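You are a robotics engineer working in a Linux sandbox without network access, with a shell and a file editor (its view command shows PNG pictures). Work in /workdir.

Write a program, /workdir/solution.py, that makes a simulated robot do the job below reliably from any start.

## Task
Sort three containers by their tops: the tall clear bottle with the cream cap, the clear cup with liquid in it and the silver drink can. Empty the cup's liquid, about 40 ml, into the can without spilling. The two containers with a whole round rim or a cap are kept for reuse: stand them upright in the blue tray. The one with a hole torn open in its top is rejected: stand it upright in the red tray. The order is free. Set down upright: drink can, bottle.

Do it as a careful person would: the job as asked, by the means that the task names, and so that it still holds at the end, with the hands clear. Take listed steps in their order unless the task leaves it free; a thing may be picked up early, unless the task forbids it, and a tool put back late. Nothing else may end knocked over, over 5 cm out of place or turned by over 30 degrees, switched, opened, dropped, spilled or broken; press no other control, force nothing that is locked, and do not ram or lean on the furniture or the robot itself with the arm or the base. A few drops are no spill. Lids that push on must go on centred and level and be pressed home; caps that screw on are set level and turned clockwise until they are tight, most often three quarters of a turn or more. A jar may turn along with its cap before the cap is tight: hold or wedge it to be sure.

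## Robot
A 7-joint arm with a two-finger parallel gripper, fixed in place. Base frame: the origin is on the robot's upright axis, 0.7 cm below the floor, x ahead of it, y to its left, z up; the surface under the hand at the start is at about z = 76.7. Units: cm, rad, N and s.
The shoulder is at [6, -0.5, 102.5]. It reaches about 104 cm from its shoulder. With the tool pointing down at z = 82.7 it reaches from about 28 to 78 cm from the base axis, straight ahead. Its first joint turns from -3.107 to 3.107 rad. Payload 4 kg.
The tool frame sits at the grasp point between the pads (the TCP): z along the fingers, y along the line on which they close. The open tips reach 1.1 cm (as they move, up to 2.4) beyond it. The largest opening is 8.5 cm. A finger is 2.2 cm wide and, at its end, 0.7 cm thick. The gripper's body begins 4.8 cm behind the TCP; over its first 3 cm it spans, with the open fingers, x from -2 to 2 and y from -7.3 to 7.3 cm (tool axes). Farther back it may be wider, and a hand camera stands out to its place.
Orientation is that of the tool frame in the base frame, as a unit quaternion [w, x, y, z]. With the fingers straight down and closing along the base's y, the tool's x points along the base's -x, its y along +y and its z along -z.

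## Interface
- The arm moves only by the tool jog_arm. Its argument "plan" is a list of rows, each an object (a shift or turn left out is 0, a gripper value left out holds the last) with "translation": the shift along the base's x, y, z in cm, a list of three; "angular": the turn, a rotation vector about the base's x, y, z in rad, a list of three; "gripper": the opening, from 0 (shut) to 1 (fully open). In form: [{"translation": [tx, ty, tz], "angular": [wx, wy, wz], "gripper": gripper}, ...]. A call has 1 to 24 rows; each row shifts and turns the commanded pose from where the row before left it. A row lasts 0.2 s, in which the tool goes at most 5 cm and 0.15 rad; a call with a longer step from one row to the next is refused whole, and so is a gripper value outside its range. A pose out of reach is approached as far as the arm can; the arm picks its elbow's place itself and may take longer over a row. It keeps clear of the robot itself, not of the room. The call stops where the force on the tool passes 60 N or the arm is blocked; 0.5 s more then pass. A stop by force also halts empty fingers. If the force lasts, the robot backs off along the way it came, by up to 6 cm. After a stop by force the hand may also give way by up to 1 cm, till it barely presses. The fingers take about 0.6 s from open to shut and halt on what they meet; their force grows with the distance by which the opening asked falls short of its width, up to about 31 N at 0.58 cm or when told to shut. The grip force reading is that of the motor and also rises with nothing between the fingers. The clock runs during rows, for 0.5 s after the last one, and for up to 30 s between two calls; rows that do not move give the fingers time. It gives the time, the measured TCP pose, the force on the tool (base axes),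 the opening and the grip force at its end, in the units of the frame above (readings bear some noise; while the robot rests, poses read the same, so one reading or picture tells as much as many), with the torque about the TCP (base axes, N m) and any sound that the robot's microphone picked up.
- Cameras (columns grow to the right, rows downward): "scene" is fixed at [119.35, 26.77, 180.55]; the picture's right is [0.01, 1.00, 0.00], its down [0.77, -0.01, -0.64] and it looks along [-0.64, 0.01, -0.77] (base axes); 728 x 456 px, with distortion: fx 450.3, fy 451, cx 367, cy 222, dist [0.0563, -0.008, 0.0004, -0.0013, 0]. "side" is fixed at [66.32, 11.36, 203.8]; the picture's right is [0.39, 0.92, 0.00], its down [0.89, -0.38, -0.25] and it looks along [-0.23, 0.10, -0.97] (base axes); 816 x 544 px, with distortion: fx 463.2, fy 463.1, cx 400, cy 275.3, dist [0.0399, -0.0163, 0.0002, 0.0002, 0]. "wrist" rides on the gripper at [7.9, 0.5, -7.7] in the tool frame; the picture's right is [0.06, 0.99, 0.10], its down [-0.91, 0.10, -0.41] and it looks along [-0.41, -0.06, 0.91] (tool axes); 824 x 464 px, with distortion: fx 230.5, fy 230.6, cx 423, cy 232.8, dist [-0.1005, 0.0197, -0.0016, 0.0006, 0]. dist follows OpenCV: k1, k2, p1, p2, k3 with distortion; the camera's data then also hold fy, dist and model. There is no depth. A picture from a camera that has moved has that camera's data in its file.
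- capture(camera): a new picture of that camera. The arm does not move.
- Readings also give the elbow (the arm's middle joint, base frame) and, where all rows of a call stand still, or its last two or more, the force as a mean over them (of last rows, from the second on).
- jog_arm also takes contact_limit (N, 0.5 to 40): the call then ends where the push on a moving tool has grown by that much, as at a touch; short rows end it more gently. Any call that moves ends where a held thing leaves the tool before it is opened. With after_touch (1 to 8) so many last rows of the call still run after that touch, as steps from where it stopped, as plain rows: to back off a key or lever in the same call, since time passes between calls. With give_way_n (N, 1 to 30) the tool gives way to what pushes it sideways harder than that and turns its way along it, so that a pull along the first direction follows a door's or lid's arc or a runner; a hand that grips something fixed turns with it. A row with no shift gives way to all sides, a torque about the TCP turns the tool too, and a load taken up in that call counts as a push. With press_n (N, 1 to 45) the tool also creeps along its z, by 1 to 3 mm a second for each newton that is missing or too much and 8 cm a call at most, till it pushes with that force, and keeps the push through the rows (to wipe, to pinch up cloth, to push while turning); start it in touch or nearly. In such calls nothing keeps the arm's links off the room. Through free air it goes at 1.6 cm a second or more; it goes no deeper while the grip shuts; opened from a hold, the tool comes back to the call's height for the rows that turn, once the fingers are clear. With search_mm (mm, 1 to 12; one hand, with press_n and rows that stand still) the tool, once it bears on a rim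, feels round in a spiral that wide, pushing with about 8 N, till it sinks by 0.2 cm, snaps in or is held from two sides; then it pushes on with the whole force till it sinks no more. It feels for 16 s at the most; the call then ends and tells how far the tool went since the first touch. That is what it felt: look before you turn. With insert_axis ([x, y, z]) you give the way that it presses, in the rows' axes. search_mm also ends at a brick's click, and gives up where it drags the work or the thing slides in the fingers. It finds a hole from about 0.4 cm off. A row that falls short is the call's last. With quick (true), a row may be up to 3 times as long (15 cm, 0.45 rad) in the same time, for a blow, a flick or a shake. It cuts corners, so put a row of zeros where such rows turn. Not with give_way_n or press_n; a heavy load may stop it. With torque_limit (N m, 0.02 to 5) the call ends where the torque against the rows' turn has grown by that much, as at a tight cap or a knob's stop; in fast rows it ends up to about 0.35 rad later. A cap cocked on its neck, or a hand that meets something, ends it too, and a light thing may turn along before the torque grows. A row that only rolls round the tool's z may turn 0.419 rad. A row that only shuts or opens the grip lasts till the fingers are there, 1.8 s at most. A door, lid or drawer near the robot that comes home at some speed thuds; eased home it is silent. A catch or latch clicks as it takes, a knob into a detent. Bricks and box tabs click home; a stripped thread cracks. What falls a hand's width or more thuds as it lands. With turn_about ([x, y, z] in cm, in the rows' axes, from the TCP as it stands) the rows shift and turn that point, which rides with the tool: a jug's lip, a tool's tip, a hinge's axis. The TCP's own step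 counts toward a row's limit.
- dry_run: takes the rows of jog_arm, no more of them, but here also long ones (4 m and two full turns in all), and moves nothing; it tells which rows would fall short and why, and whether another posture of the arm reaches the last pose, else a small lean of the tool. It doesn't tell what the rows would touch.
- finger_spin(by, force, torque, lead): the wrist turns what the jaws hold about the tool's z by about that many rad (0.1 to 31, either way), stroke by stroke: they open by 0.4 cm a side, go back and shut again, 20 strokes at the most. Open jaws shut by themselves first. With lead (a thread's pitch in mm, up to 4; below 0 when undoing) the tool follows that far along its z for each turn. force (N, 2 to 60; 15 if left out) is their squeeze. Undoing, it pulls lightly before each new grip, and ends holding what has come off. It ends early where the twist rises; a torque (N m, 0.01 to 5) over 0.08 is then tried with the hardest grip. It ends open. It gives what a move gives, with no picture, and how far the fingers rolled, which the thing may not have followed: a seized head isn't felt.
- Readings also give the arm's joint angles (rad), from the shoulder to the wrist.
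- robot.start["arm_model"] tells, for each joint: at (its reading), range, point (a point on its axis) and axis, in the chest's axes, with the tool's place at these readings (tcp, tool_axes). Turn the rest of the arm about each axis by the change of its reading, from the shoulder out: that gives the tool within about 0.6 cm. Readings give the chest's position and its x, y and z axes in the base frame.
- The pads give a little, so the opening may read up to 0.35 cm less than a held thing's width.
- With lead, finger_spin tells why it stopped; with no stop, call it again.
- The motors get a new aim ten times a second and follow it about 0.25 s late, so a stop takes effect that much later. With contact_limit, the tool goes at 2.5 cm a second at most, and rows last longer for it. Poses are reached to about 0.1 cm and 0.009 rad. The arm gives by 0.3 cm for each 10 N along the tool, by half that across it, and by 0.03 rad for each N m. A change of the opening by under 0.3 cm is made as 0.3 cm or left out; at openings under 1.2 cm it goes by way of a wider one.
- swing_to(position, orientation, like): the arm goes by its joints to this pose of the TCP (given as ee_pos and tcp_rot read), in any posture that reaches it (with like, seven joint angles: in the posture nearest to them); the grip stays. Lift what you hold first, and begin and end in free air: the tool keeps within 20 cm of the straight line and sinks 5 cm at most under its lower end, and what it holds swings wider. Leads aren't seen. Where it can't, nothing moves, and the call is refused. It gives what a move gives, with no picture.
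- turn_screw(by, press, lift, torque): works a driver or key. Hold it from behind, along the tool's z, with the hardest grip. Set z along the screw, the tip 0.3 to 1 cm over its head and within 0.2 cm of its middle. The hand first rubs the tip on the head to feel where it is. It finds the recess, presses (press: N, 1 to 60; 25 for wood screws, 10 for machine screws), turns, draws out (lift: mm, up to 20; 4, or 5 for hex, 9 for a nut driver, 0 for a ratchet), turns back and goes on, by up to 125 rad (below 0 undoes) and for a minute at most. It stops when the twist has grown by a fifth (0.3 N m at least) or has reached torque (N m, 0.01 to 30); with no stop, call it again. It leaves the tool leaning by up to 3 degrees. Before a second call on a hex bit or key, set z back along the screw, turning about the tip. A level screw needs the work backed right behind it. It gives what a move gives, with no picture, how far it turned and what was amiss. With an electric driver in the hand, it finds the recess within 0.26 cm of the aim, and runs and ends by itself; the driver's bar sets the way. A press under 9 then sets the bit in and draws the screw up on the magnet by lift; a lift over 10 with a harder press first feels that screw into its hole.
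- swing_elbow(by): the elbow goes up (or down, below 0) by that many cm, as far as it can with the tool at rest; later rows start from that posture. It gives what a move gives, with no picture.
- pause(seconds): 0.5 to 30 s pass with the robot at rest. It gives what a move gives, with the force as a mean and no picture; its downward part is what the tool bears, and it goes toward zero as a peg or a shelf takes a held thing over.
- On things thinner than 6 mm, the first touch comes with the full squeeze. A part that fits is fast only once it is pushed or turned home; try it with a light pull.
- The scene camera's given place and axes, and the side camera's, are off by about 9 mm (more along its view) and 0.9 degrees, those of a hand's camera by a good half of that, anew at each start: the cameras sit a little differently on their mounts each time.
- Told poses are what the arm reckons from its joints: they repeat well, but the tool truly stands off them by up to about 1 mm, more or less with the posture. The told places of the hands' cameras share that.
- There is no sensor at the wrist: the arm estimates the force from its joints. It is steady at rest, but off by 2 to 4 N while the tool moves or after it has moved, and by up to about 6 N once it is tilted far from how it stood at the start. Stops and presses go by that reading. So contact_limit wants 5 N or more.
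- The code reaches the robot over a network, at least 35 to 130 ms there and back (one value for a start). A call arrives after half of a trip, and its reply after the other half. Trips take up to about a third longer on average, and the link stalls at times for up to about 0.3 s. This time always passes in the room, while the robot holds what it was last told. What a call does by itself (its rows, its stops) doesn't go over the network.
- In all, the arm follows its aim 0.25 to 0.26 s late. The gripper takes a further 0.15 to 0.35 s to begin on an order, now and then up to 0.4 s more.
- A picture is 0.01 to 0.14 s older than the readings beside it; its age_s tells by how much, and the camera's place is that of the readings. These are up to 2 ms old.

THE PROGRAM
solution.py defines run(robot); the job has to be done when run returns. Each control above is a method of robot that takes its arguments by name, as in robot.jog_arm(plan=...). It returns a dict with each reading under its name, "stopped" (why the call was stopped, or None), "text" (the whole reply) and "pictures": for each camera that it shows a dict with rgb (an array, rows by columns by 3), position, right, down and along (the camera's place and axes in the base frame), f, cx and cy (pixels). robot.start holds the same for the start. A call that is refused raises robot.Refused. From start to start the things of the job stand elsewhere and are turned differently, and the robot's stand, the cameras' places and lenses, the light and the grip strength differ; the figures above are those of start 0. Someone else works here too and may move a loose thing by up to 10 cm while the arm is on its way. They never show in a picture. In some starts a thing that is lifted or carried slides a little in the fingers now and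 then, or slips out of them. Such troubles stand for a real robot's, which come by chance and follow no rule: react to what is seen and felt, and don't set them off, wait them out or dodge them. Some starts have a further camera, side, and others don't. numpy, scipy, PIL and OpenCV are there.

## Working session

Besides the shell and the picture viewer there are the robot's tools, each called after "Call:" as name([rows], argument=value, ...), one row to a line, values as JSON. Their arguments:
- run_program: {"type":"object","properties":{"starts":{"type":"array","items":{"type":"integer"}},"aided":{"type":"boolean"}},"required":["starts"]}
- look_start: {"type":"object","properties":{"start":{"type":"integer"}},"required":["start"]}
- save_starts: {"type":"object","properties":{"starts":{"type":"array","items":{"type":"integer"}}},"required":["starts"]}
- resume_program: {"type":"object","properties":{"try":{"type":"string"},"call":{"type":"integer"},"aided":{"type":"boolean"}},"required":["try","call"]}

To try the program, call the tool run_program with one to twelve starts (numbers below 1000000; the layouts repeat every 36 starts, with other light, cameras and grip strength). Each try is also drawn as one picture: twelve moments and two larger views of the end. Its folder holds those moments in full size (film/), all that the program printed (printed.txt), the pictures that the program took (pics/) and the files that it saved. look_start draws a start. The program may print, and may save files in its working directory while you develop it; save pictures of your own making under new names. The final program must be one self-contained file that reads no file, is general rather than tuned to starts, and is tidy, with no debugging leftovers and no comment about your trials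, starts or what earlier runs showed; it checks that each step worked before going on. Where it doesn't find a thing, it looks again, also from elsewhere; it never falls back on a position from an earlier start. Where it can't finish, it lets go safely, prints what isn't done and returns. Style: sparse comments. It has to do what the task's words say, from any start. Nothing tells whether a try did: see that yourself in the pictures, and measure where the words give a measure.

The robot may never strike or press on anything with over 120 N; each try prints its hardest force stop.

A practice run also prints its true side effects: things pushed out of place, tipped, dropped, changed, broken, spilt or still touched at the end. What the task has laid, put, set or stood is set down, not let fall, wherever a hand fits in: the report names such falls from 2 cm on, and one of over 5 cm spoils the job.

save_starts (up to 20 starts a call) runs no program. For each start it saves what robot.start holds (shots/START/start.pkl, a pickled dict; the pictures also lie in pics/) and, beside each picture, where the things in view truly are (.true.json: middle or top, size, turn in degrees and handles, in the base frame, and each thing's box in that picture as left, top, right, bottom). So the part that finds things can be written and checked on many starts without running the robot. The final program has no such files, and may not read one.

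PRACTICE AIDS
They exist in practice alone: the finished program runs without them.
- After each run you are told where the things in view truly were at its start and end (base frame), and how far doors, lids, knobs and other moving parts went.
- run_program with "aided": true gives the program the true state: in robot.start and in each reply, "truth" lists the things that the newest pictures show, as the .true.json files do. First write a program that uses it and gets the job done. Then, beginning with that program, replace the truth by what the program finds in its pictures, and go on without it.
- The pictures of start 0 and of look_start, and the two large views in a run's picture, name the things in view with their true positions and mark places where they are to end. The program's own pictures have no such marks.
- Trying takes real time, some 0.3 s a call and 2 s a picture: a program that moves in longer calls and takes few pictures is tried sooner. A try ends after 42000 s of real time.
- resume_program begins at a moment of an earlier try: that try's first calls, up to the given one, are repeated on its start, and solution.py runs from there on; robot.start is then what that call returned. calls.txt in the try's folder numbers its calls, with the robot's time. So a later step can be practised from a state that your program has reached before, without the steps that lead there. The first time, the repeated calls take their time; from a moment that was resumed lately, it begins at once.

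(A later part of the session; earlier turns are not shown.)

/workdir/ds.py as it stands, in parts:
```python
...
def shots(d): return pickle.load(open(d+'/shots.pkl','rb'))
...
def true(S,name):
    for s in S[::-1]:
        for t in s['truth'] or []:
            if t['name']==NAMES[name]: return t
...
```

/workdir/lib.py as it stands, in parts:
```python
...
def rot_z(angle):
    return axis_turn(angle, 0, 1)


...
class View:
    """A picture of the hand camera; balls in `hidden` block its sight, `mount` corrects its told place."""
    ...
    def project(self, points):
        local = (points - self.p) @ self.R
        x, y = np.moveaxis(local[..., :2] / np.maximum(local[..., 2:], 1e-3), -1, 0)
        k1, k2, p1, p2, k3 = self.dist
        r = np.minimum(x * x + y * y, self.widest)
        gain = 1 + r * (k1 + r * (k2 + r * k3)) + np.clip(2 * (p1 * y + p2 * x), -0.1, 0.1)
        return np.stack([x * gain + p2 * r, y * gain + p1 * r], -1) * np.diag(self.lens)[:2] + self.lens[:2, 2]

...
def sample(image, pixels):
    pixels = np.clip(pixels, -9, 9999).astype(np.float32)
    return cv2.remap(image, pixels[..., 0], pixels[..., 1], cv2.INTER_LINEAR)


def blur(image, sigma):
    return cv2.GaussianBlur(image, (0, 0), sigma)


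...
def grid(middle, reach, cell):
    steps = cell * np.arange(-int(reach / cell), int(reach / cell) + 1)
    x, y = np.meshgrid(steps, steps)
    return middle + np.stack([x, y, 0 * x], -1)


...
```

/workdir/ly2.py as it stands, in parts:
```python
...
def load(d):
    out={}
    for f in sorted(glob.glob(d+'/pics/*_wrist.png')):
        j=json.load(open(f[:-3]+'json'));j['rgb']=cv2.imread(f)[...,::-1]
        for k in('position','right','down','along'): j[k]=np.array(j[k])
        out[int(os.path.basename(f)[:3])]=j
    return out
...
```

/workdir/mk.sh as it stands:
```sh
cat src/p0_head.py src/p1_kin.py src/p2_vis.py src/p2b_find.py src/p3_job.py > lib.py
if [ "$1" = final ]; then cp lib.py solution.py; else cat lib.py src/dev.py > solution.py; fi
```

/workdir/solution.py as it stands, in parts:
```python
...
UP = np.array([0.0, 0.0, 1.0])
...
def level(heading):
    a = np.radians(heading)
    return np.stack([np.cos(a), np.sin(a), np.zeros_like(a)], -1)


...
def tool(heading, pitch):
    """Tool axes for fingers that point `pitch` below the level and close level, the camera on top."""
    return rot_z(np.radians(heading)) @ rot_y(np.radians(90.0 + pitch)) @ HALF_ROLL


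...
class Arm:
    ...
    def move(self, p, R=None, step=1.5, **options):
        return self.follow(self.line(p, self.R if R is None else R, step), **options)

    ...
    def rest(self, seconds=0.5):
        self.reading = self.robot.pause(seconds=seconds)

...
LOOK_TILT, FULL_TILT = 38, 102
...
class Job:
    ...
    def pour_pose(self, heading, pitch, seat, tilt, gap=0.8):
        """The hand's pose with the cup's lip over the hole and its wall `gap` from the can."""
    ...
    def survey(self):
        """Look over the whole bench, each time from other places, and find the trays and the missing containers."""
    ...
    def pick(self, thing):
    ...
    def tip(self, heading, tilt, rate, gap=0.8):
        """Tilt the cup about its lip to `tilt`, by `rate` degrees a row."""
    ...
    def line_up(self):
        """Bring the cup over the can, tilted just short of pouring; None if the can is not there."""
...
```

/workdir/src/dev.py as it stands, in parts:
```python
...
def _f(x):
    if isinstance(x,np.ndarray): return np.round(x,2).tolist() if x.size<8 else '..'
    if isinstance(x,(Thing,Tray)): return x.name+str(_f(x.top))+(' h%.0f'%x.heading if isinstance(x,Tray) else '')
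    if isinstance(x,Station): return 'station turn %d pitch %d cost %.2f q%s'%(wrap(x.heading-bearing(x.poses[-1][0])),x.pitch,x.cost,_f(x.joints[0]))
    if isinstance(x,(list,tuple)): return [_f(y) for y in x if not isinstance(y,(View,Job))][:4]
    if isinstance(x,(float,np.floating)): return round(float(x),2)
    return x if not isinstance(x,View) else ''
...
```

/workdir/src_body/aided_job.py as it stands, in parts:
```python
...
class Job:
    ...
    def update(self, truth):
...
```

View /workdir/chk10.png

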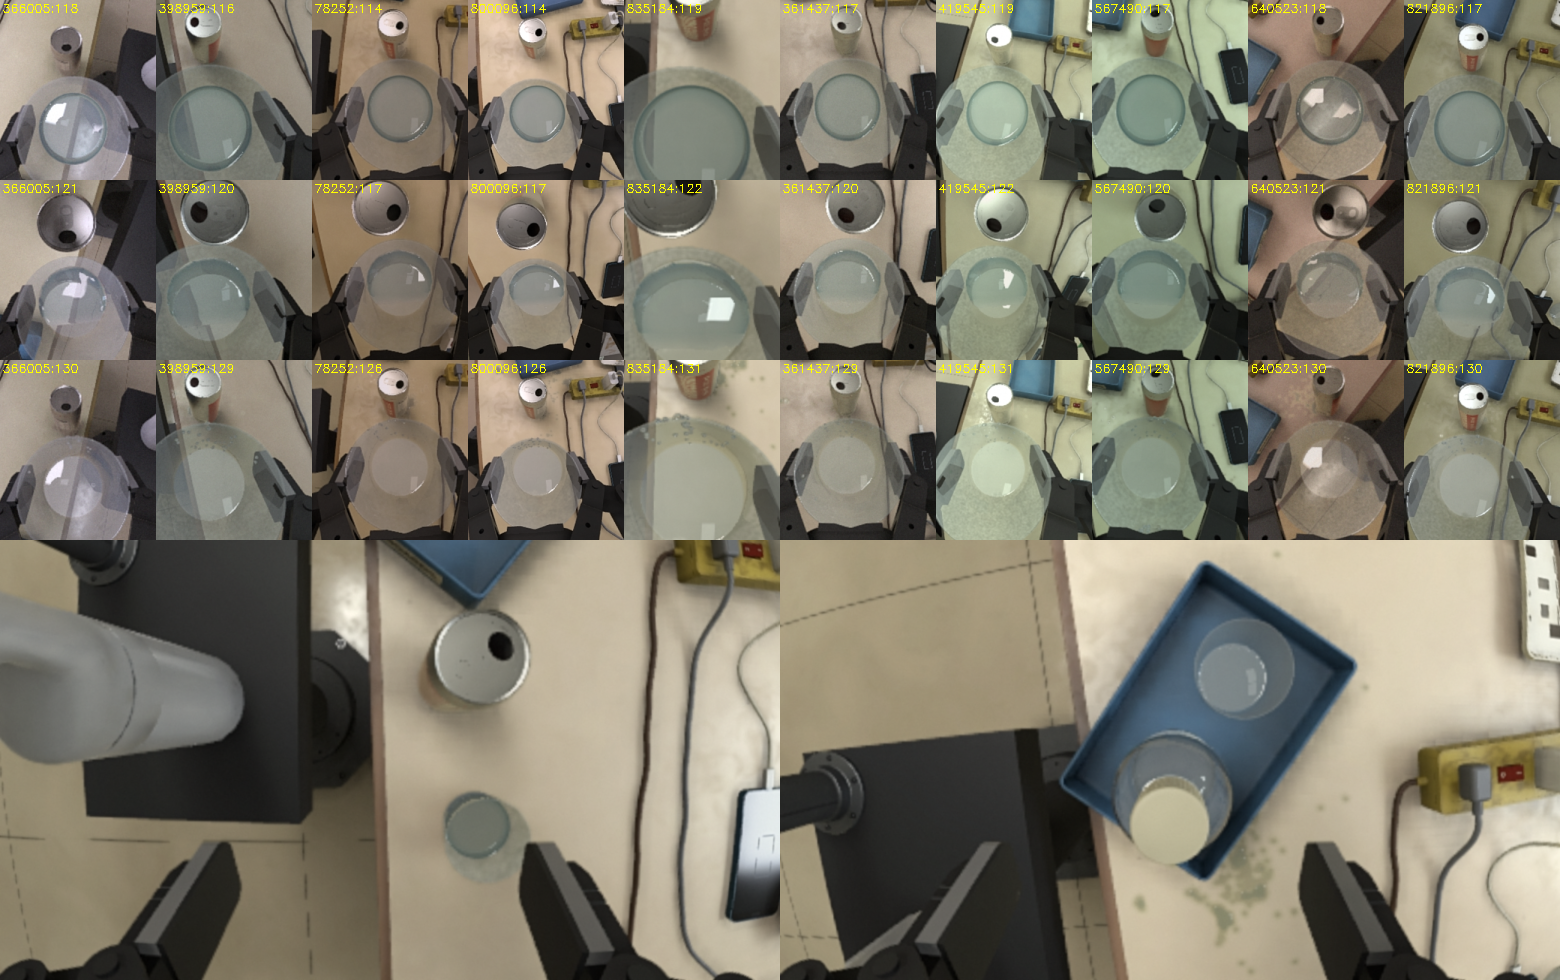

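```bash
cd /workdir && ls; ls src; ls runs/058_start835184 runs/058_start835184/film; grep -il "spil" runs/*/*.txt | head; python3 - <<'E'
import json
t=json.load(open('shots/0/pics/000_scene.true.json'))
print(t.keys());print([x for x in t['things'] if 'cup' in x['name'] or 'can' in x['name']])
E
for f in src/exp[1-7].py src/exp.py; do echo "## $f"; head -c 700 $f; done 2>/dev/null | cut -c1-200
```

```text
__pycache__
base.py
chk10.png
cmp.py
crop.py
cs.py
ds.py
fal.py
final_v36.py
final_v45.py
final_v58.py
fl.py
g0.py
g1.py
hd.npy
hd.py
k0.py
lg.sh
lib.py
lib_old.py
lst.py
ly0.py
ly1.py
ly2.py
ly3.py
ly4.py
ly5.py
ly6.py
ly7.py
ly8.py
memtest.py
mk.sh
mont.py
mv.py
o3
params.json
pics
pl.py
plantest.py
pourx.py
pt2.py
runs
shots
solution.py
src
src_bak20
src_bak34
src_bak35
src_bak36
src_bak45
src_bak58
src_body
st.py
start0
sub.py
t1.py
t2.py
t3.py
t4.py
tmp.py
tmp_a.png
tmp_b.png
tv.png
tv.py
tv2.py
v
v_can2.png
vis0.py
aided_job.py
dev.py
exp3.py
exp4.py
exp5.py
exp6.py
exp7.py
exp8.py
exp9.py
exp_can.py
exp_can2.py
exp_head.py
p0_head.py
p1_kin.py
p2_vis.py
p2b_find.py
p3_job.py
runs/058_start835184:
calls.txt
film
film.png
pics
printed.txt
solution.py

runs/058_start835184/film:
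00_0s.png
01_24s.png
02_51s.png
03_76s.png
04_106s.png
05_149s.png
06_201s.png
07_252s.png
08_319s.png
09_395s.png
10_492s.png
11_585s.png
dict_keys(['time_s', 'things'])
[{'name': 'alcohol dipping cup', 'centre': [38.8, -4.4, 79.7], 'size': [7.0, 6.8, 6.0], 'yaw': -113.0, 'tilt': 0, 'foot_top_z': [76.7, 82.7], 'box': [235, 217, 262, 247]}, {'name': 'empty drink can', 'centre': [30.3, 12.0, 84.0], 'size': [5.8, 5.7, 14.6], 'yaw': 58.0, 'tilt': 0, 'foot_top_z': [76.7, 91.3], 'box': [296, 175, 320, 223]}]
## src/exp3.py
def run(robot):
    import os
    job,arm,tr,rd,out=setup(robot)
    cup,can=job.cup,job.can
    n=int(os.getcwd().split('start')[-1])
    st=job.enter(job.drops(can,can.top))
    t=tr();can.top[:2]=t['centre'][:2];out('#',st.heading,t['yaw'])
    for dh in list(range(-40,41,2))+list(range(39,-40,-2)):
        h=st.heading+dh
        low=can.top-rot_z(np.radians(h))@can.seat;R=tool(h,st.pitch)
        arm.move(low,R)
        arm.grip(5.4);w,f,T=arm.reading['grip_width'],arm.squeeze,arm.reading['text'];arm.rest();T+=arm.reading['text']
        out(round(h-t['yaw']),w,f,arm.squeeze,int('crack' in T))
        arm.grip(5.9)
        if 'crack' in T: break
    out('#',tr()['yaw'])
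    arm.grip(OPE## src/exp4.py


def run(robot):
    def show(tag,r,cap=True):
        c=robot.capture(camera='scene')
        tr=[(t['centre'],t['tilt'],'rel %.1f'%(t['centre'][2]-r['ee_pos'][2])) for t in c.get('truth') or [] if t['name'] in('alcohol bottle',)]
        print(tag,r['t'],r['ee_pos'][2],'g',r['grip_width'],r['grip_force'],(r['stopped'] or '')[:40],tr)
    show('start',robot.start)
    arm=Arm(robot)
    for k in range(16):
        arm.move(arm.p+(0.5 if k<6 else 1.3)*UP,step=0.5);show('lift',arm.reading)
        if arm.squeeze<2: break
## src/exp5.py
def run(robot):
    import os
    job,arm,tr,rd,out=setup(robot)
    b=job.bottle;b.seat=(0.5,0,8.5);b.pitches=(30,)
    n=int(os.getcwd().split('start')[-1])
    st=job.enter(job.drops(b,b.top))
    t=tr('alcohol bottle');out('#',st.heading,t)
    off=st.poses[-1][0]-b.top
    arm.move(b.top+off+12*UP);tr()
    arm.move(b.top+off+6*UP);tr()
    out('down',arm.move(b.top+off,step=0.6,contact_limit=8),arm.reading['force']);tr()
    for dh in np.linspace(-16,16,25):
        arm.move(*b.grasp(st.heading+dh,st.pitch))
        arm.grip(6.05);T=arm.reading['text'];out(rd(),[l for l in T.split('\n') if 'heard' in l],end=' ')
        arm.grip(7.3)
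        if 'crack' in T: break
    out('\n',tr('alco## src/exp6.py

_init=Job.__init__
def _init2(s,robot):
    _init(s,robot);s.emptied=True;s.cup.rings=s.cup.rings[:2]
Job.__init__=_init2
## src/exp7.py
def run(robot):
    job,arm,tr,rd,out=setup(robot)
    b=job.bottle;z=b.top[2]-0.1;b.width=3.2;b.pitches=(35,);rng=np.random.default_rng(1)
    def rel():
        for t in robot.capture(camera='wrist')['truth']:
            if t['name']=='alcohol bottle': return '%.1f/t%d'%(t['centre'][2]+9.65-arm.reading['ee_pos'][2]-b.seat[2],t['tilt'])
    b.seat=(0,0,1.4);st=job.enter(job.drops(b,b.top))
    for k in range(36):
        b.seat,close=[((0,0,1.4),2.55),((0.3,0,2.0),2.55),((0,0,1.4),2.95)][k%3]
        t=tr('alcohol bottle')
        if t is None or t['tilt']>5: out('tipped');break
        b.top=np.r_[t['centre'][:2]+rng.normal(0,.07,2),z]
        p,R=b.grasp(st.heading+rng.uniform(-8,8),st.p## src/exp.py
```

```bash
cd /workdir && cat > spat.py <<'E'
import glob,cv2,json,sys,numpy as np
out=[]
for d in sorted(sum([glob.glob('runs/'+a+'*') for a in sys.argv[1:]],[])):
    P=sorted(glob.glob(d+'/pics/*_wrist.png'));n=[int(p.split('/')[-1][:3]) for p in P]
    k=int(np.argmax(np.diff(n)))
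    im=cv2.imread(P[k-1]);h,w=im.shape[:2]
    im=cv2.resize(im[:int(h*.8),w//2-int(h*.4):w//2+int(h*.4)],(320,320),interpolation=cv2.INTER_AREA)
    cv2.putText(im,d.split('start')[1],(2,14),0,.5,(0,255,255),1);out.append(im)
out+=[out[0]*0]*(-len(out)%5)
cv2.imwrite('spat.png',np.vstack([np.hstack(out[k:k+5]) for k in range(0,len(out),5)]))
E
python3 spat.py 058 059
```

```text
(no output)
```

View /workdir/spat.png

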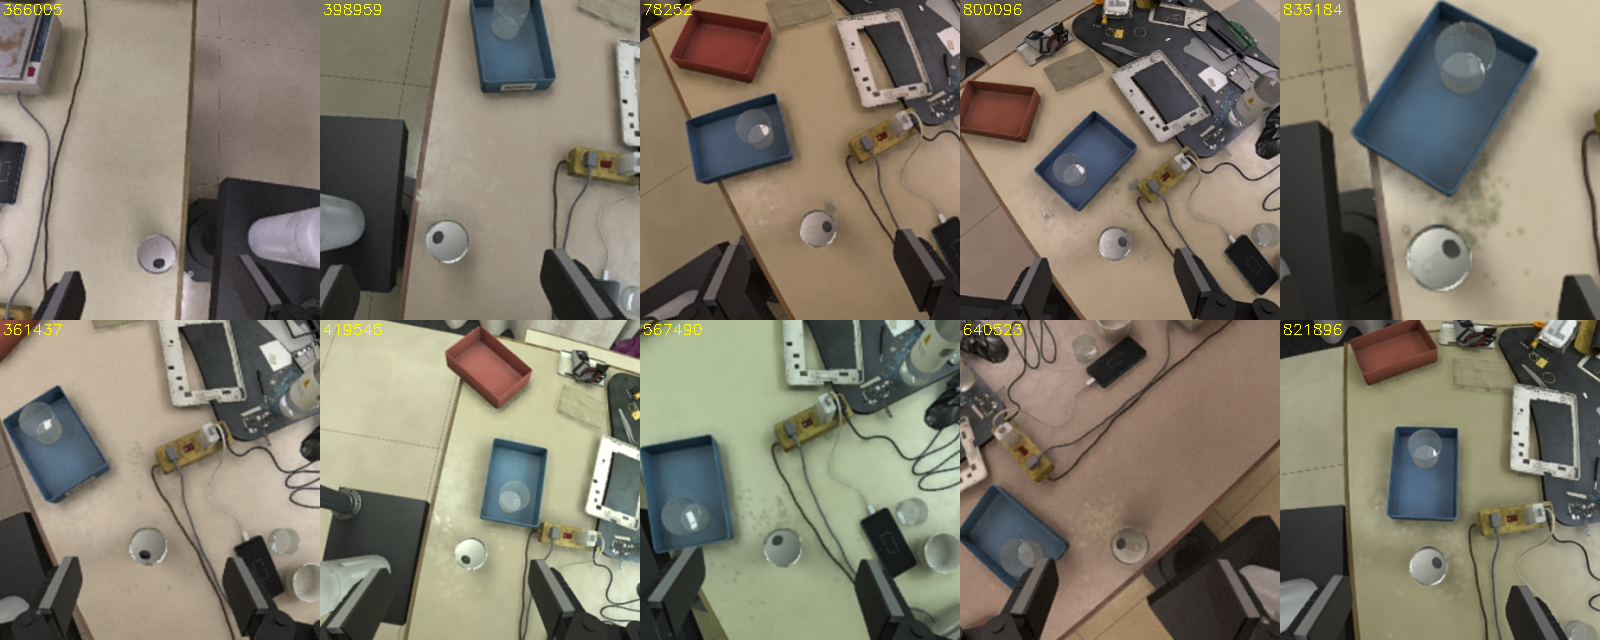

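```bash
cd /workdir && cat pourx.py | cut -c1-260; cat params.json | head -c 900; echo; cat src/exp_head.py; ls runs | sed 's/_start/ /' | awk '{a[$1]=a[$1]" "$2} END{for(k in a) print k a[k]}' | sort | head -22 | cut -c1-100; ls v o3 | head -40 | tr '\n' ' '
```

```text
import os,json
def run(robot):
    A=Arm(robot)
    PS=json.load(open('/workdir/params.json'))
    for k in range(99):
        try: os.mkdir(f'/tmp/cnt/{k}');break
        except FileExistsError: pass
    P=PS[k%len(PS)];print('PARAMS',P)
    T=truth(robot.start)
    cup=np.array(T['alcohol dipping cup']['centre'])+[0,0,3]
    az=azim(cup)+90;R=tool(az,45);g=cup-[0,0,2.3]
    A.swing(g-6*R[:,2]+[0,0,16],R);A.go(g-6*R[:,2]);T=truth(A.snap('pre'));cup=np.array(T['alcohol dipping cup']['centre'])+[0,0,3];g=cup-[0,0,2.3]
    A.go(g,step=1.5)
    A.r=robot.jog_arm(plan=[{'gripper':0.65}]);
    A.go(g+[0,0,20],step=2);T=truth(A.snap('lift'));
    c=T['empty drink can'];can=np.array(c['centre'])+[0,0,7.3];hole=can+1.27*Rz(np.radians(c['yaw']-90))[:,0]
    cup=np.array(T['alcohol dipping cup']['centre'])+[0,0,3];print('inhand',R.T@(cup-A.p))
    lip=R.T@(cup+3.45*Rz(np.radians(az))[:,0]-A.p);lip[1]=0
    az=P.get('az',135);u=Rz(np.radians(az))[:,0];w=Rz(np.radians(az))[:,1]
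    def pose(t):
        R=tool(az,45+t);L=hole-P['back']*u+P.get('side',0)*w+[0,0,min(7,(1.4-P['back'])*np.tan(np.radians(max(0,84-t))))+P['h']]
        return L-R@lip,R
    A.go(*pose(0),step=2,turn=.07);A.snap('t0');A.snap('s0','scene')
    t0=0
    for t1 in (48,60,72,84,100):
        path(A,[pose(t) for t in np.linspace(t0,t1,24 if t0==0 else 1+round((t1-t0)/P['rate']*5))[1:]]);t0=t1
        r=A.snap(f't{t1}')
    
    A.r=robot.pause(seconds=2)
    path(A,[pose(t) for t in np.linspace(t0,0,24)[1:]]);A.snap('back');A.snap('s1','scene')
[{"back":-0.2,"h":0.4,"rate":3},{"back":-1.2,"h":0.4,"rate":3},{"back":0.1,"h":0.4,"rate":8},{"back":0.3,"h":0.4,"rate":20}]



def setup(robot):
    job=Job(robot)
    N={'alcohol dipping cup':job.cup,'empty drink can':job.can,'alcohol bottle':job.bottle,'blue sorting tray':job.trays[0],'red sorting tray':job.trays[1]}
    job.arm.move(job.arm.p+np.array([-5,0,10]))
    for c in robot.start['pictures']:
      for t in robot.capture(camera=c)['truth']:
        o=N.get(t['name'])
        if o is not None:
            o.top=np.r_[t['centre'][:2],t['foot_top_z'][0]+o.height]
            if isinstance(o,Tray): o.heading=t['yaw']+90;job.bench=t['foot_top_z'][0]
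    def tr(name='empty drink can'):
        for t in robot.capture(camera='wrist')['truth']:
            if t['name']==name: return t
    def rd():
        a=job.arm.reading
        return f"{a['grip_width']}/{a['grip_force']}"+('S' if a['stopped'] else '')
    F=open('exp.txt','w')
    def out(*a,**k): print(*a,file=F,flush=True,**k)
    return job,job.arm,tr,rd,out
003 0
004 0
005 0
006 0
007 0 108 36 72
008 0 108 36 72
009 1 13 18 2 3 30 36 39 4 5 7 8
010 13 2 3 4
011 0 3 5 7
012 0 13 2 3
013 0 2 3 30
014 2
015 3
016 4
017 0
018 0 39 5
019 0 2 3 30 4 8
020 10 11 12 14 15 16 17 19 20 21 6 9
021 14 15 16 17 19 20 21 22 23 24
022 25 26 27 28 29 31 32 33 34 35
023 27 29
024 27 29
o3  v: a.png b.png bb.png f738.png n.png t.png 
```

```bash
cd /workdir && cat > src/exp10.py <<'E'


import os,json
def _job_run(job):
    job.survey();job.pick(job.cup);st=job.line_up()
    S={k:v for k,v in job.__dict__.items() if k not in('robot','arm','things','trays','cup','can','bottle','held')}
    _pk.dump(dict(S=S,tops=[(o.top,getattr(o,'heading',0)) for o in job.things+job.trays],heading=st.heading,back=st.poses[0],pR=(job.arm.p,job.arm.R)),open('job.pkl','wb'))
    T={t['name']:t for t in SPY.shots[-1]['truth']};c=T['empty drink can'];a=level(st.heading);s=level(st.heading+90)
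    hole=np.array(c['centre'])+7.3*UP+1.27*level(c['yaw']-90);e=job.can.top+job.hole-hole
    print('hole ahead/side',_f(np.array([job.hole@a,job.hole@s])),'err',_f(np.array([e@a,e@s,e[2]])),'seat',_f(job.seat),'pitch',job.pitch,T['alcohol dipping cup'])
    job.arm.rest()
Job.run=_job_run
E
cat > src/exp11.py <<'E'


import json,pickle
def run(robot):
    P=json.load(open('/workdir/params.json'));D=pickle.load(open('/workdir/runs/'+P['try']+'/job.pkl','rb'))
    job=Job(robot);job.__dict__.update(D['S']);arm=job.arm;arm.p,arm.R=D['pR'];job.held=job.cup;h=D['heading']
    for o,(t,hd) in zip(job.things+job.trays,D['tops']): o.top=t;o.heading=hd
    eye=job.can.top-10*level(h)+22*UP,tool(h,job.pitch+20)
    def shot():
        arm.move(*D['back']);arm.move(*eye);arm.rest(1);return [robot.capture(camera='wrist')['pictures']['wrist'] for _ in range(2)]
    a=shot();arm.move(*D['back'])
    job.hole=job.hole+(P.get('ahead',0)*level(h)+P.get('side',0)*level(h+90))/0.8
    job.can.top=job.can.top+P.get('miss',0)*level(h+90)
    arm.move(*job.pour_pose(h,job.pitch,job.seat,LOOK_TILT,1.8),step=.7);arm.rest(2)
    for tilt,rate in P.get('legs',[(45,1.5),(90,1.95),(102,2.5)]): job.tip(h,tilt,rate,P.get('gap',.8))
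    arm.rest(2);job.tip(h,LOOK_TILT,P.get('ret',4),1.8)
    b=shot();pickle.dump(dict(a=a,b=b,P=P,top=job.can.top,h=h,mount=job.mount,bench=job.bench),open('ab.pkl','wb'))
E
sh mk.sh && cat src/exp10.py >> solution.py
```

```text
(no output)
```

Call:
run_program(starts=[835184], aided=true)

```text
start 835184: the program ran to its end; ended at 222 s after 98 calls; force stops 0; side effects: rinse cup tipped; rinse cup is still touched; picture: runs/060_start835184/film.png
truly, at the start (base frame, cm): alcohol dipping cup middle [33.8, -11.8, 79.4], turned 99.0 degrees; empty drink can middle [31.2, 1.5, 83.7], turned 120.0 degrees; blue sorting tray middle [34.2, 20.3, 78.4], turned -39.0 degrees; red sorting tray middle [35.2, 58.9, 78.4], turned -133.0 degrees; alcohol bottle middle [86.9, 15.2, 86.0], turned -154.0 degrees
truly, at the end (base frame, cm): alcohol dipping cup middle [32.7, -3.3, 95.8], turned 132.0 degrees; empty drink can middle [31.2, 1.5, 83.7], turned 120.0 degrees; blue sorting tray middle [34.2, 20.3, 78.4], turned -39.0 degrees; red sorting tray middle [35.2, 58.9, 78.4], turned -133.0 degrees; alcohol bottle middle [86.9, 15.2, 86.0], turned -154.0 degrees; grey heating plate plug middle [55.5, 13.8, 79.5], turned 2.0 degrees; grey heating plate cord middle [56.9, -12.5, 77.2]; white charging lead middle [62.5, 5.3, 80.5]; power strip switch middle [59.6, 14.0, 79.3], turned to -11.0 degrees (shut -11.0, open 11.0); grey USB plug middle [63.3, 14.1, 83.7], turned 2.0 degrees; white charging plug middle [64.2, -7.8, 76.8], turned 89.0 degrees; yellow power strip middle [61.1, 14.0, 77.8], turned 2.0 degrees; white phone charger middle [63.3, 14.1, 80.6], turned 2.0 degrees; brown power strip cord middle [52.5, -30.5, 77.0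]; blue test phone middle [64.5, -15.6, 76.8], turned 92.0 degrees; black iron plug middle [66.9, 14.3, 79.5], turned 2.0 degrees
truly, parts that move: heating plate switch turns from -11 (shut) to 11 (open) degrees: -11 at the start, -11 to -11 on the way, -11 at the end; power strip switch turns from -11 (shut) to 11 (open) degrees: -11 at the start, -11 to -11 on the way, -11 at the end; pliers handle turns from 0 (shut) to 32 (open) degrees: -0 at the start, -0 to -0 on the way, -0 at the end; tweezer leaf turns from 0 (shut) to 4 (open) degrees: -0 at the start, -0 to -0 on the way, -0 at the end; soldering iron switch turns from -11 (shut) to 11 (open) degrees: -11 at the start, -11 to -11 on the way, -11 at the end; parts scale tare button slides from 0 (shut) to 2 (open) mm: -0 at the start, -0 to -0 on the way, -0 at the end
hole ahead/side [0.52, -1.29] err [-0.15, -0.23, -0.05] seat [-0.49, -0.12, 2.26] pitch 56 {'name': 'alcohol dipping cup', 'centre': [32.7, -3.3, 95.8], 'size': [7.0, 6.8, 6.0], 'yaw': 132.0, 'tilt': 38, 'foot_top_z': [90.5, 101.1]}
```

```bash
cd /workdir && sh mk.sh final && cat src/exp11.py >> solution.py && echo '{"try":"060_start835184","miss":-9}' > params.json && tail -2 runs/060_start835184/calls.txt
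```

```text
97 220.3 s capture
98 221.8 s pause
```

Call:
resume_program(try="060_start835184", call=98)

```text
start 835184: the program ran to its end; ended at 260 s after 18 calls; force stops 0; side effects: spilled 42 ml or g; rinse cup is still touched; something was spilt; picture: runs/061_start835184/film.png
truly, at the start (base frame, cm): alcohol dipping cup middle [33.8, -11.8, 79.4], turned 99.0 degrees; empty drink can middle [31.2, 1.5, 83.7], turned 120.0 degrees; blue sorting tray middle [34.2, 20.3, 78.4], turned -39.0 degrees; red sorting tray middle [35.2, 58.9, 78.4], turned -133.0 degrees; alcohol bottle middle [86.9, 15.2, 86.0], turned -154.0 degrees
truly, at the end (base frame, cm): alcohol dipping cup middle [32.0, -9.3, 112.4], turned 127.0 degrees; empty drink can middle [31.2, 1.5, 83.7], turned 120.0 degrees; blue sorting tray middle [34.2, 20.3, 78.4], turned -39.0 degrees; red sorting tray middle [35.2, 58.9, 78.4], turned -133.0 degrees; alcohol bottle middle [86.9, 15.2, 86.0], turned -154.0 degrees; grey heating plate cord middle [56.9, -12.5, 77.2]
truly, parts that move: heating plate switch turns from -11 (shut) to 11 (open) degrees: -11 at the start, -11 to -11 on the way, -11 at the end; power strip switch turns from -11 (shut) to 11 (open) degrees: -11 at the start, -11 to -11 on the way, -11 at the end; pliers handle turns from 0 (shut) to 32 (open) degrees: -0 at the start, -0 to -0 on the way, -0 at the end; tweezer leaf turns from 0 (shut) to 4 (open) degrees: -0 at the start, -0 to -0 on the way, -0 at the end; soldering iron switch turns from -11 (shut) to 11 (open) degrees: -11 at the start, -11 to -11 on the way, -11 at the end; parts scale tare button slides from 0 (shut) to 2 (open) mm: -0 at the start, -0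 to -0 on the way, -0 at the end
```

```bash
cd /workdir && cat > ab.py <<'E'
import glob,sys,pickle,cv2,numpy as np
from lib import *
out=[]
for d in sorted(sum([glob.glob('runs/'+a+'*') for a in sys.argv[1:]],[])):
    D=pickle.load(open(d+'/ab.pkl','rb'));pts=(grid(0,22,.14)@rot_z(np.radians(D['h']-90)).T+np.r_[D['top'][:2],D['bench']]+4*level(D['h']))[::-1]
    a,b=[np.mean([sample(np.float32(p['rgb']),View(p,[],D['mount']).project(pts)) for p in D[k]],0) for k in'ab']
    r=np.log((blur(b,1).mean(2)+8)/(blur(a,1).mean(2)+8));r-=np.median(r)
    edge=np.hypot(*np.gradient(np.log(blur(a,1).mean(2)+8)))
    wet=(abs(r)>0.035+1.5*edge)&(a.mean(2)>70)
    print(d[5:],{k:v for k,v in D['P'].items() if k!='try'},'wet cm2 %.1f'%(wet.sum()*.14**2),'sum %.2f'%((abs(r)*wet).sum()*.14**2))
    out.append(np.vstack([b,np.dstack([np.clip(128+500*r,0,255)]*3)]))
cv2.imwrite('ab.png',np.hstack(out[-5:])[...,::-1])
E
echo '{"try":"060_start835184"}' > params.json
```

```text
(no output)
```

Call:
resume_program(try="060_start835184", call=98)

```text
start 835184: the program ran to its end; ended at 259 s after 18 calls; force stops 0; side effects: rinse cup is still touched; picture: runs/062_start835184/film.png
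truly, at the start (base frame, cm): alcohol dipping cup middle [33.8, -11.8, 79.4], turned 99.0 degrees; empty drink can middle [31.2, 1.5, 83.7], turned 120.0 degrees; blue sorting tray middle [34.2, 20.3, 78.4], turned -39.0 degrees; red sorting tray middle [35.2, 58.9, 78.4], turned -133.0 degrees; alcohol bottle middle [86.9, 15.2, 86.0], turned -154.0 degrees
truly, at the end (base frame, cm): alcohol dipping cup middle [31.9, -8.8, 112.6], turned 122.0 degrees; empty drink can middle [31.2, 1.5, 83.7], turned 120.0 degrees; blue sorting tray middle [34.2, 20.3, 78.4], turned -39.0 degrees; red sorting tray middle [35.2, 58.9, 78.4], turned -133.0 degrees; alcohol bottle middle [86.9, 15.2, 86.0], turned -154.0 degrees; grey heating plate cord middle [56.9, -12.5, 77.2]
truly, parts that move: power strip switch turns from -11 (shut) to 11 (open) degrees: -11 at the start, -11 to -11 on the way, -11 at the end; heating plate switch turns from -11 (shut) to 11 (open) degrees: -11 at the start, -11 to -11 on the way, -11 at the end
```

```bash
cd /workdir && echo '{"try":"060_start835184","ahead":0.5}' > params.json
```

```text
(no output)
```

Call:
resume_program(try="060_start835184", call=98)

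```text
start 835184: the program ran to its end; ended at 259 s after 18 calls; force stops 0; side effects: rinse cup is still touched; picture: runs/063_start835184/film.png
truly, at the start (base frame, cm): alcohol dipping cup middle [33.8, -11.8, 79.4], turned 99.0 degrees; empty drink can middle [31.2, 1.5, 83.7], turned 120.0 degrees; blue sorting tray middle [34.2, 20.3, 78.4], turned -39.0 degrees; red sorting tray middle [35.2, 58.9, 78.4], turned -133.0 degrees; alcohol bottle middle [86.9, 15.2, 86.0], turned -154.0 degrees
truly, at the end (base frame, cm): alcohol dipping cup middle [31.9, -8.7, 112.7], turned 121.0 degrees; empty drink can middle [31.2, 1.5, 83.7], turned 120.0 degrees; blue sorting tray middle [34.2, 20.3, 78.4], turned -39.0 degrees; red sorting tray middle [35.2, 58.9, 78.4], turned -133.0 degrees; alcohol bottle middle [86.9, 15.2, 86.0], turned -154.0 degrees; grey heating plate cord middle [56.9, -12.5, 77.2]
truly, parts that move: power strip switch turns from -11 (shut) to 11 (open) degrees: -11 at the start, -11 to -11 on the way, -11 at the end; heating plate switch turns from -11 (shut) to 11 (open) degrees: -11 at the start, -11 to -11 on the way, -11 at the end
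```

```bash
cd /workdir && echo '{"try":"060_start835184","ahead":-0.5}' > params.json
```

```text
(no output)
```

Call:
resume_program(try="060_start835184", call=98)

```text
start 835184: the program ran to its end; ended at 259 s after 18 calls; force stops 0; side effects: rinse cup is still touched; picture: runs/064_start835184/film.png
truly, at the start (base frame, cm): alcohol dipping cup middle [33.8, -11.8, 79.4], turned 99.0 degrees; empty drink can middle [31.2, 1.5, 83.7], turned 120.0 degrees; blue sorting tray middle [34.2, 20.3, 78.4], turned -39.0 degrees; red sorting tray middle [35.2, 58.9, 78.4], turned -133.0 degrees; alcohol bottle middle [86.9, 15.2, 86.0], turned -154.0 degrees
truly, at the end (base frame, cm): alcohol dipping cup middle [31.9, -9.1, 112.4], turned 125.0 degrees; empty drink can middle [31.2, 1.5, 83.7], turned 120.0 degrees; blue sorting tray middle [34.2, 20.3, 78.4], turned -39.0 degrees; red sorting tray middle [35.2, 58.9, 78.4], turned -133.0 degrees; alcohol bottle middle [86.9, 15.2, 86.0], turned -154.0 degrees; grey heating plate cord middle [56.9, -12.5, 77.2]
truly, parts that move: power strip switch turns from -11 (shut) to 11 (open) degrees: -11 at the start, -11 to -11 on the way, -11 at the end; heating plate switch turns from -11 (shut) to 11 (open) degrees: -11 at the start, -11 to -11 on the way, -11 at the end
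```

```bash
cd /workdir && python3 ab.py 061 062 063 064
```

```text
061_start835184 {'miss': -9} wet cm2 302.7 sum 87.43
062_start835184 {} wet cm2 112.2 sum 12.66
063_start835184 {'ahead': 0.5} wet cm2 119.5 sum 19.13
064_start835184 {'ahead': -0.5} wet cm2 83.9 sum 10.39[ WARN:0@0.770] global loadsave.cpp:1063 imwrite_ Unsupported depth image for selected encoder is fallbacked to CV_8U.
```

View /workdir/ab.png

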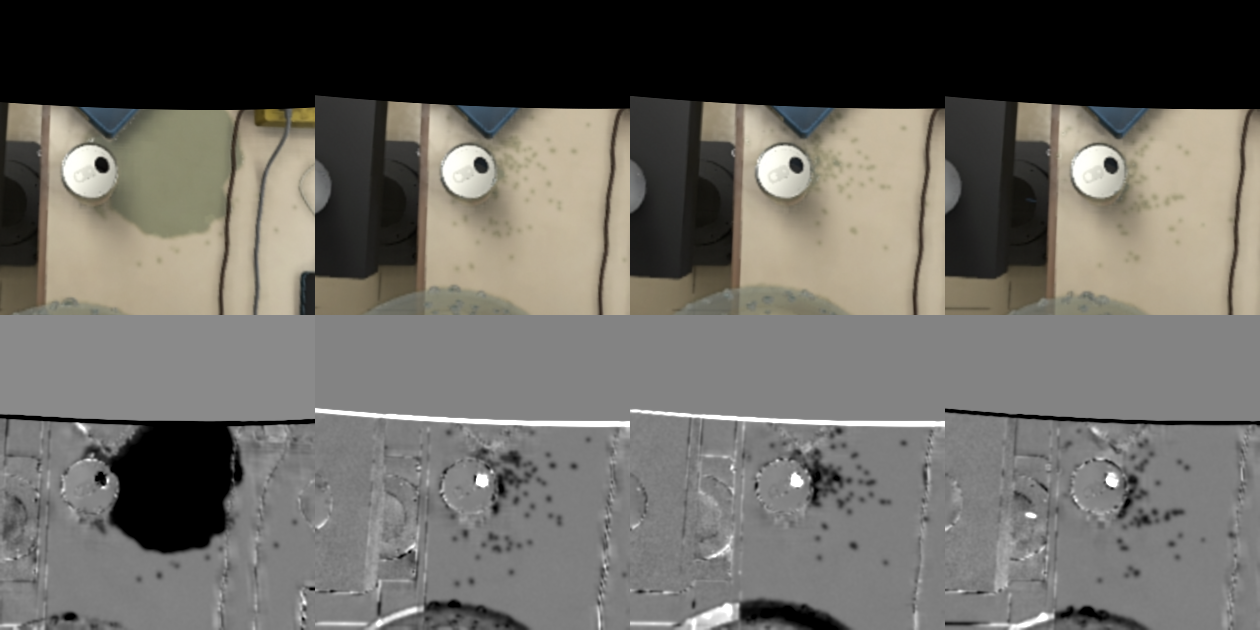

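```bash
cd /workdir && cat > ab.py <<'E'
import glob,sys,pickle,cv2,numpy as np
from lib import *
out=[]
for d in sorted(sum([glob.glob('runs/'+a+'*') for a in sys.argv[1:]],[])):
    D=pickle.load(open(d+'/ab.pkl','rb'));top=D['top']-D['P'].get('miss',0)*level(D['h']+90)
    pts=(grid(0,22,.14)@rot_z(np.radians(D['h']-90)).T+np.r_[top[:2],D['bench']]-4*level(D['h']))[::-1]
    V=[View(D[k][0],[np.r_[top,3.0]],D['mount']) for k in'ab']
    a,b=[np.mean([sample(np.float32(p['rgb']),v.project(pts)) for p in D[k]],0) for k,v in zip('ab',V)]
    ok=np.uint8(sample(V[0].clear,V[0].project(pts))*sample(V[1].clear,V[1].project(pts))*((pts-top)@level(D['h'])>-12.5))
    la=np.log(blur(a,1).mean(2)+8);r=np.log(blur(b,1).mean(2)+8)-la
    ok=cv2.erode(ok*(np.hypot(*np.gradient(la))<.03)*(a.mean(2)>70),np.ones((5,5)))>0
    r=(r-np.median(r[ok]))*ok;wet=r<-.03
    print(d[5:8],{k:v for k,v in D['P'].items() if k!='try'},'wet cm2 %.1f'%(wet.sum()*.14**2),'sum %.2f'%((abs(r)*wet).sum()*.14**2))
    out.append(np.vstack([b[40:240],np.dstack([np.clip(128+500*r,0,255)]*3)[40:240]]))
cv2.imwrite('ab.png',np.uint8(np.hstack(out[-5:])[...,::-1]))
E
echo '{"try":"060_start835184","side":-0.6}' > params.json
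```

```text
(no output)
```

Call:
resume_program(try="060_start835184", call=98)

```text
start 835184: the program ran to its end; ended at 259 s after 18 calls; force stops 0; side effects: spilled 4 ml or g; rinse cup is still touched; something was spilt; picture: runs/065_start835184/film.png
truly, at the start (base frame, cm): alcohol dipping cup middle [33.8, -11.8, 79.4], turned 99.0 degrees; empty drink can middle [31.2, 1.5, 83.7], turned 120.0 degrees; blue sorting tray middle [34.2, 20.3, 78.4], turned -39.0 degrees; red sorting tray middle [35.2, 58.9, 78.4], turned -133.0 degrees; alcohol bottle middle [86.9, 15.2, 86.0], turned -154.0 degrees
truly, at the end (base frame, cm): alcohol dipping cup middle [31.9, -8.9, 112.7], turned 122.0 degrees; empty drink can middle [31.2, 1.5, 83.7], turned 120.0 degrees; blue sorting tray middle [34.2, 20.3, 78.4], turned -39.0 degrees; red sorting tray middle [35.2, 58.9, 78.4], turned -133.0 degrees; alcohol bottle middle [86.9, 15.2, 86.0], turned -154.0 degrees; grey heating plate cord middle [56.9, -12.5, 77.2]
truly, parts that move: power strip switch turns from -11 (shut) to 11 (open) degrees: -11 at the start, -11 to -11 on the way, -11 at the end; heating plate switch turns from -11 (shut) to 11 (open) degrees: -11 at the start, -11 to -11 on the way, -11 at the end
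```

```bash
cd /workdir && echo '{"try":"060_start835184","side":0.6,"ahead":-0.25}' > params.json
```

```text
(no output)
```

Call:
resume_program(try="060_start835184", call=98)

```text
start 835184: the program ran to its end; ended at 259 s after 18 calls; force stops 0; side effects: rinse cup is still touched; picture: runs/066_start835184/film.png
truly, at the start (base frame, cm): alcohol dipping cup middle [33.8, -11.8, 79.4], turned 99.0 degrees; empty drink can middle [31.2, 1.5, 83.7], turned 120.0 degrees; blue sorting tray middle [34.2, 20.3, 78.4], turned -39.0 degrees; red sorting tray middle [35.2, 58.9, 78.4], turned -133.0 degrees; alcohol bottle middle [86.9, 15.2, 86.0], turned -154.0 degrees
truly, at the end (base frame, cm): alcohol dipping cup middle [31.9, -9.2, 112.4], turned 127.0 degrees; empty drink can middle [31.2, 1.5, 83.7], turned 120.0 degrees; blue sorting tray middle [34.2, 20.3, 78.4], turned -39.0 degrees; red sorting tray middle [35.2, 58.9, 78.4], turned -133.0 degrees; alcohol bottle middle [86.9, 15.2, 86.0], turned -154.0 degrees; grey heating plate cord middle [56.9, -12.5, 77.2]
truly, parts that move: power strip switch turns from -11 (shut) to 11 (open) degrees: -11 at the start, -11 to -11 on the way, -11 at the end; heating plate switch turns from -11 (shut) to 11 (open) degrees: -11 at the start, -11 to -11 on the way, -11 at the end
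```

```bash
cd /workdir && echo '{"try":"060_start835184","legs":[[45,1.5],[90,0.6],[102,1.5]]}' > params.json
```

```text
(no output)
```

Call:
resume_program(try="060_start835184", call=98)

```text
start 835184: the program ran to its end; ended at 271 s after 21 calls; force stops 0; side effects: rinse cup is still touched; picture: runs/067_start835184/film.png
truly, at the start (base frame, cm): alcohol dipping cup middle [33.8, -11.8, 79.4], turned 99.0 degrees; empty drink can middle [31.2, 1.5, 83.7], turned 120.0 degrees; blue sorting tray middle [34.2, 20.3, 78.4], turned -39.0 degrees; red sorting tray middle [35.2, 58.9, 78.4], turned -133.0 degrees; alcohol bottle middle [86.9, 15.2, 86.0], turned -154.0 degrees
truly, at the end (base frame, cm): alcohol dipping cup middle [32.0, -9.1, 112.4], turned 124.0 degrees; empty drink can middle [31.2, 1.5, 83.7], turned 120.0 degrees; blue sorting tray middle [34.2, 20.3, 78.4], turned -39.0 degrees; red sorting tray middle [35.2, 58.9, 78.4], turned -133.0 degrees; alcohol bottle middle [86.9, 15.2, 86.0], turned -154.0 degrees; grey heating plate cord middle [56.9, -12.5, 77.2]
truly, parts that move: power strip switch turns from -11 (shut) to 11 (open) degrees: -11 at the start, -11 to -11 on the way, -11 at the end; heating plate switch turns from -11 (shut) to 11 (open) degrees: -11 at the start, -11 to -11 on the way, -11 at the end
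```

```bash
cd /workdir && echo '{"try":"060_start835184","gap":0.3}' > params.json
```

```text
(no output)
```

Call:
resume_program(try="060_start835184", call=98)

```text
start 835184: the program ran to its end; ended at 259 s after 18 calls; force stops 0; side effects: rinse cup is still touched; picture: runs/068_start835184/film.png
truly, at the start (base frame, cm): alcohol dipping cup middle [33.8, -11.8, 79.4], turned 99.0 degrees; empty drink can middle [31.2, 1.5, 83.7], turned 120.0 degrees; blue sorting tray middle [34.2, 20.3, 78.4], turned -39.0 degrees; red sorting tray middle [35.2, 58.9, 78.4], turned -133.0 degrees; alcohol bottle middle [86.9, 15.2, 86.0], turned -154.0 degrees
truly, at the end (base frame, cm): alcohol dipping cup middle [32.0, -9.3, 112.3], turned 127.0 degrees; empty drink can middle [31.2, 1.5, 83.7], turned 120.0 degrees; blue sorting tray middle [34.2, 20.3, 78.4], turned -39.0 degrees; red sorting tray middle [35.2, 58.9, 78.4], turned -133.0 degrees; alcohol bottle middle [86.9, 15.2, 86.0], turned -154.0 degrees; grey heating plate cord middle [56.9, -12.5, 77.2]
truly, parts that move: power strip switch turns from -11 (shut) to 11 (open) degrees: -11 at the start, -11 to -11 on the way, -11 at the end; heating plate switch turns from -11 (shut) to 11 (open) degrees: -11 at the start, -11 to -11 on the way, -11 at the end
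```

```bash
cd /workdir && python3 ab.py 06[1-9]
```

```text
061 {'miss': -9} wet cm2 225.7 sum 59.03
062 {} wet cm2 44.4 sum 3.23
063 {'ahead': 0.5} wet cm2 37.1 sum 3.16
064 {'ahead': -0.5} wet cm2 36.9 sum 2.71
065 {'side': -0.6} wet cm2 68.1 sum 7.79
066 {'side': 0.6, 'ahead': -0.25} wet cm2 16.9 sum 1.24
067 {'legs': [[45, 1.5], [90, 0.6], [102, 1.5]]} wet cm2 75.9 sum 7.40
068 {'gap': 0.3} wet cm2 18.0 sum 1.31
```

```bash
cd /workdir && echo '{"try":"060_start835184","legs":[[45,1.5],[102,3.5]]}' > params.json
```

```text
(no output)
```

Call:
resume_program(try="060_start835184", call=98)

```text
start 835184: the program ran to its end; ended at 257 s after 17 calls; force stops 0; side effects: rinse cup is still touched; picture: runs/069_start835184/film.png
truly, at the start (base frame, cm): alcohol dipping cup middle [33.8, -11.8, 79.4], turned 99.0 degrees; empty drink can middle [31.2, 1.5, 83.7], turned 120.0 degrees; blue sorting tray middle [34.2, 20.3, 78.4], turned -39.0 degrees; red sorting tray middle [35.2, 58.9, 78.4], turned -133.0 degrees; alcohol bottle middle [86.9, 15.2, 86.0], turned -154.0 degrees
truly, at the end (base frame, cm): alcohol dipping cup middle [31.8, -9.2, 112.3], turned 124.0 degrees; empty drink can middle [31.2, 1.5, 83.7], turned 120.0 degrees; blue sorting tray middle [34.2, 20.3, 78.4], turned -39.0 degrees; red sorting tray middle [35.2, 58.9, 78.4], turned -133.0 degrees; alcohol bottle middle [86.9, 15.2, 86.0], turned -154.0 degrees; grey heating plate cord middle [56.9, -12.5, 77.2]
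truly, parts that move: power strip switch turns from -11 (shut) to 11 (open) degrees: -11 at the start, -11 to -11 on the way, -11 at the end; heating plate switch turns from -11 (shut) to 11 (open) degrees: -11 at the start, -11 to -11 on the way, -11 at the end
```

```bash
cd /workdir && echo '{"try":"060_start835184","legs":[[45,1.5],[102,3.5]],"gap":0.45,"side":0.39,"ahead":-0.16}' > params.json
```

```text
(no output)
```

Call:
resume_program(try="060_start835184", call=98)

```text
start 835184: the program ran to its end; ended at 256 s after 17 calls; force stops 0; side effects: rinse cup is still touched; picture: runs/070_start835184/film.png
truly, at the start (base frame, cm): alcohol dipping cup middle [33.8, -11.8, 79.4], turned 99.0 degrees; empty drink can middle [31.2, 1.5, 83.7], turned 120.0 degrees; blue sorting tray middle [34.2, 20.3, 78.4], turned -39.0 degrees; red sorting tray middle [35.2, 58.9, 78.4], turned -133.0 degrees; alcohol bottle middle [86.9, 15.2, 86.0], turned -154.0 degrees
truly, at the end (base frame, cm): alcohol dipping cup middle [31.9, -9.3, 112.4], turned 127.0 degrees; empty drink can middle [31.2, 1.5, 83.7], turned 120.0 degrees; blue sorting tray middle [34.2, 20.3, 78.4], turned -39.0 degrees; red sorting tray middle [35.2, 58.9, 78.4], turned -133.0 degrees; alcohol bottle middle [86.9, 15.2, 86.0], turned -154.0 degrees; grey heating plate cord middle [56.9, -12.5, 77.2]
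truly, parts that move: power strip switch turns from -11 (shut) to 11 (open) degrees: -11 at the start, -11 to -11 on the way, -11 at the end; heating plate switch turns from -11 (shut) to 11 (open) degrees: -11 at the start, -11 to -11 on the way, -11 at the end
```

```bash
cd /workdir && echo '{"try":"060_start835184","legs":[[45,1.5],[102,6]],"gap":0.45,"side":0.39,"ahead":-0.5}' > params.json
```

```text
(no output)
```

Call:
resume_program(try="060_start835184", call=98)

```text
start 835184: the program ran to its end; ended at 256 s after 17 calls; force stops 0; side effects: rinse cup is still touched; picture: runs/071_start835184/film.png
truly, at the start (base frame, cm): alcohol dipping cup middle [33.8, -11.8, 79.4], turned 99.0 degrees; empty drink can middle [31.2, 1.5, 83.7], turned 120.0 degrees; blue sorting tray middle [34.2, 20.3, 78.4], turned -39.0 degrees; red sorting tray middle [35.2, 58.9, 78.4], turned -133.0 degrees; alcohol bottle middle [86.9, 15.2, 86.0], turned -154.0 degrees
truly, at the end (base frame, cm): alcohol dipping cup middle [31.9, -9.0, 112.7], turned 122.0 degrees; empty drink can middle [31.2, 1.5, 83.7], turned 120.0 degrees; blue sorting tray middle [34.2, 20.3, 78.4], turned -39.0 degrees; red sorting tray middle [35.2, 58.9, 78.4], turned -133.0 degrees; alcohol bottle middle [86.9, 15.2, 86.0], turned -154.0 degrees; grey heating plate cord middle [56.9, -12.5, 77.2]
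truly, parts that move: power strip switch turns from -11 (shut) to 11 (open) degrees: -11 at the start, -11 to -11 on the way, -11 at the end; heating plate switch turns from -11 (shut) to 11 (open) degrees: -11 at the start, -11 to -11 on the way, -11 at the end
```

```bash
cd /workdir && echo '{"try":"060_start835184","legs":[[45,1.5],[102,3.5]],"gap":0.45,"side":0.8,"ahead":-0.7}' > params.json
```

```text
(no output)
```

Call:
resume_program(try="060_start835184", call=98)

```text
start 835184: the program ran to its end; ended at 256 s after 17 calls; force stops 0; side effects: rinse cup is still touched; picture: runs/072_start835184/film.png
truly, at the start (base frame, cm): alcohol dipping cup middle [33.8, -11.8, 79.4], turned 99.0 degrees; empty drink can middle [31.2, 1.5, 83.7], turned 120.0 degrees; blue sorting tray middle [34.2, 20.3, 78.4], turned -39.0 degrees; red sorting tray middle [35.2, 58.9, 78.4], turned -133.0 degrees; alcohol bottle middle [86.9, 15.2, 86.0], turned -154.0 degrees
truly, at the end (base frame, cm): alcohol dipping cup middle [31.9, -8.8, 112.7], turned 121.0 degrees; empty drink can middle [31.2, 1.5, 83.7], turned 120.0 degrees; blue sorting tray middle [34.2, 20.3, 78.4], turned -39.0 degrees; red sorting tray middle [35.2, 58.9, 78.4], turned -133.0 degrees; alcohol bottle middle [86.9, 15.2, 86.0], turned -154.0 degrees; grey heating plate cord middle [56.9, -12.5, 77.2]
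truly, parts that move: power strip switch turns from -11 (shut) to 11 (open) degrees: -11 at the start, -11 to -11 on the way, -11 at the end; heating plate switch turns from -11 (shut) to 11 (open) degrees: -11 at the start, -11 to -11 on the way, -11 at the end
```

```bash
cd /workdir && python3 ab.py 062 069 07
```

```text
062 {} wet cm2 44.4 sum 3.23
069 {'legs': [[45, 1.5], [102, 3.5]]} wet cm2 14.8 sum 1.40
070 {'legs': [[45, 1.5], [102, 3.5]], 'gap': 0.45, 'side': 0.39, 'ahead': -0.16} wet cm2 20.6 sum 1.33
071 {'legs': [[45, 1.5], [102, 6]], 'gap': 0.45, 'side': 0.39, 'ahead': -0.5} wet cm2 14.1 sum 1.61
072 {'legs': [[45, 1.5], [102, 3.5]], 'gap': 0.45, 'side': 0.8, 'ahead': -0.7} wet cm2 6.4 sum 0.48
```

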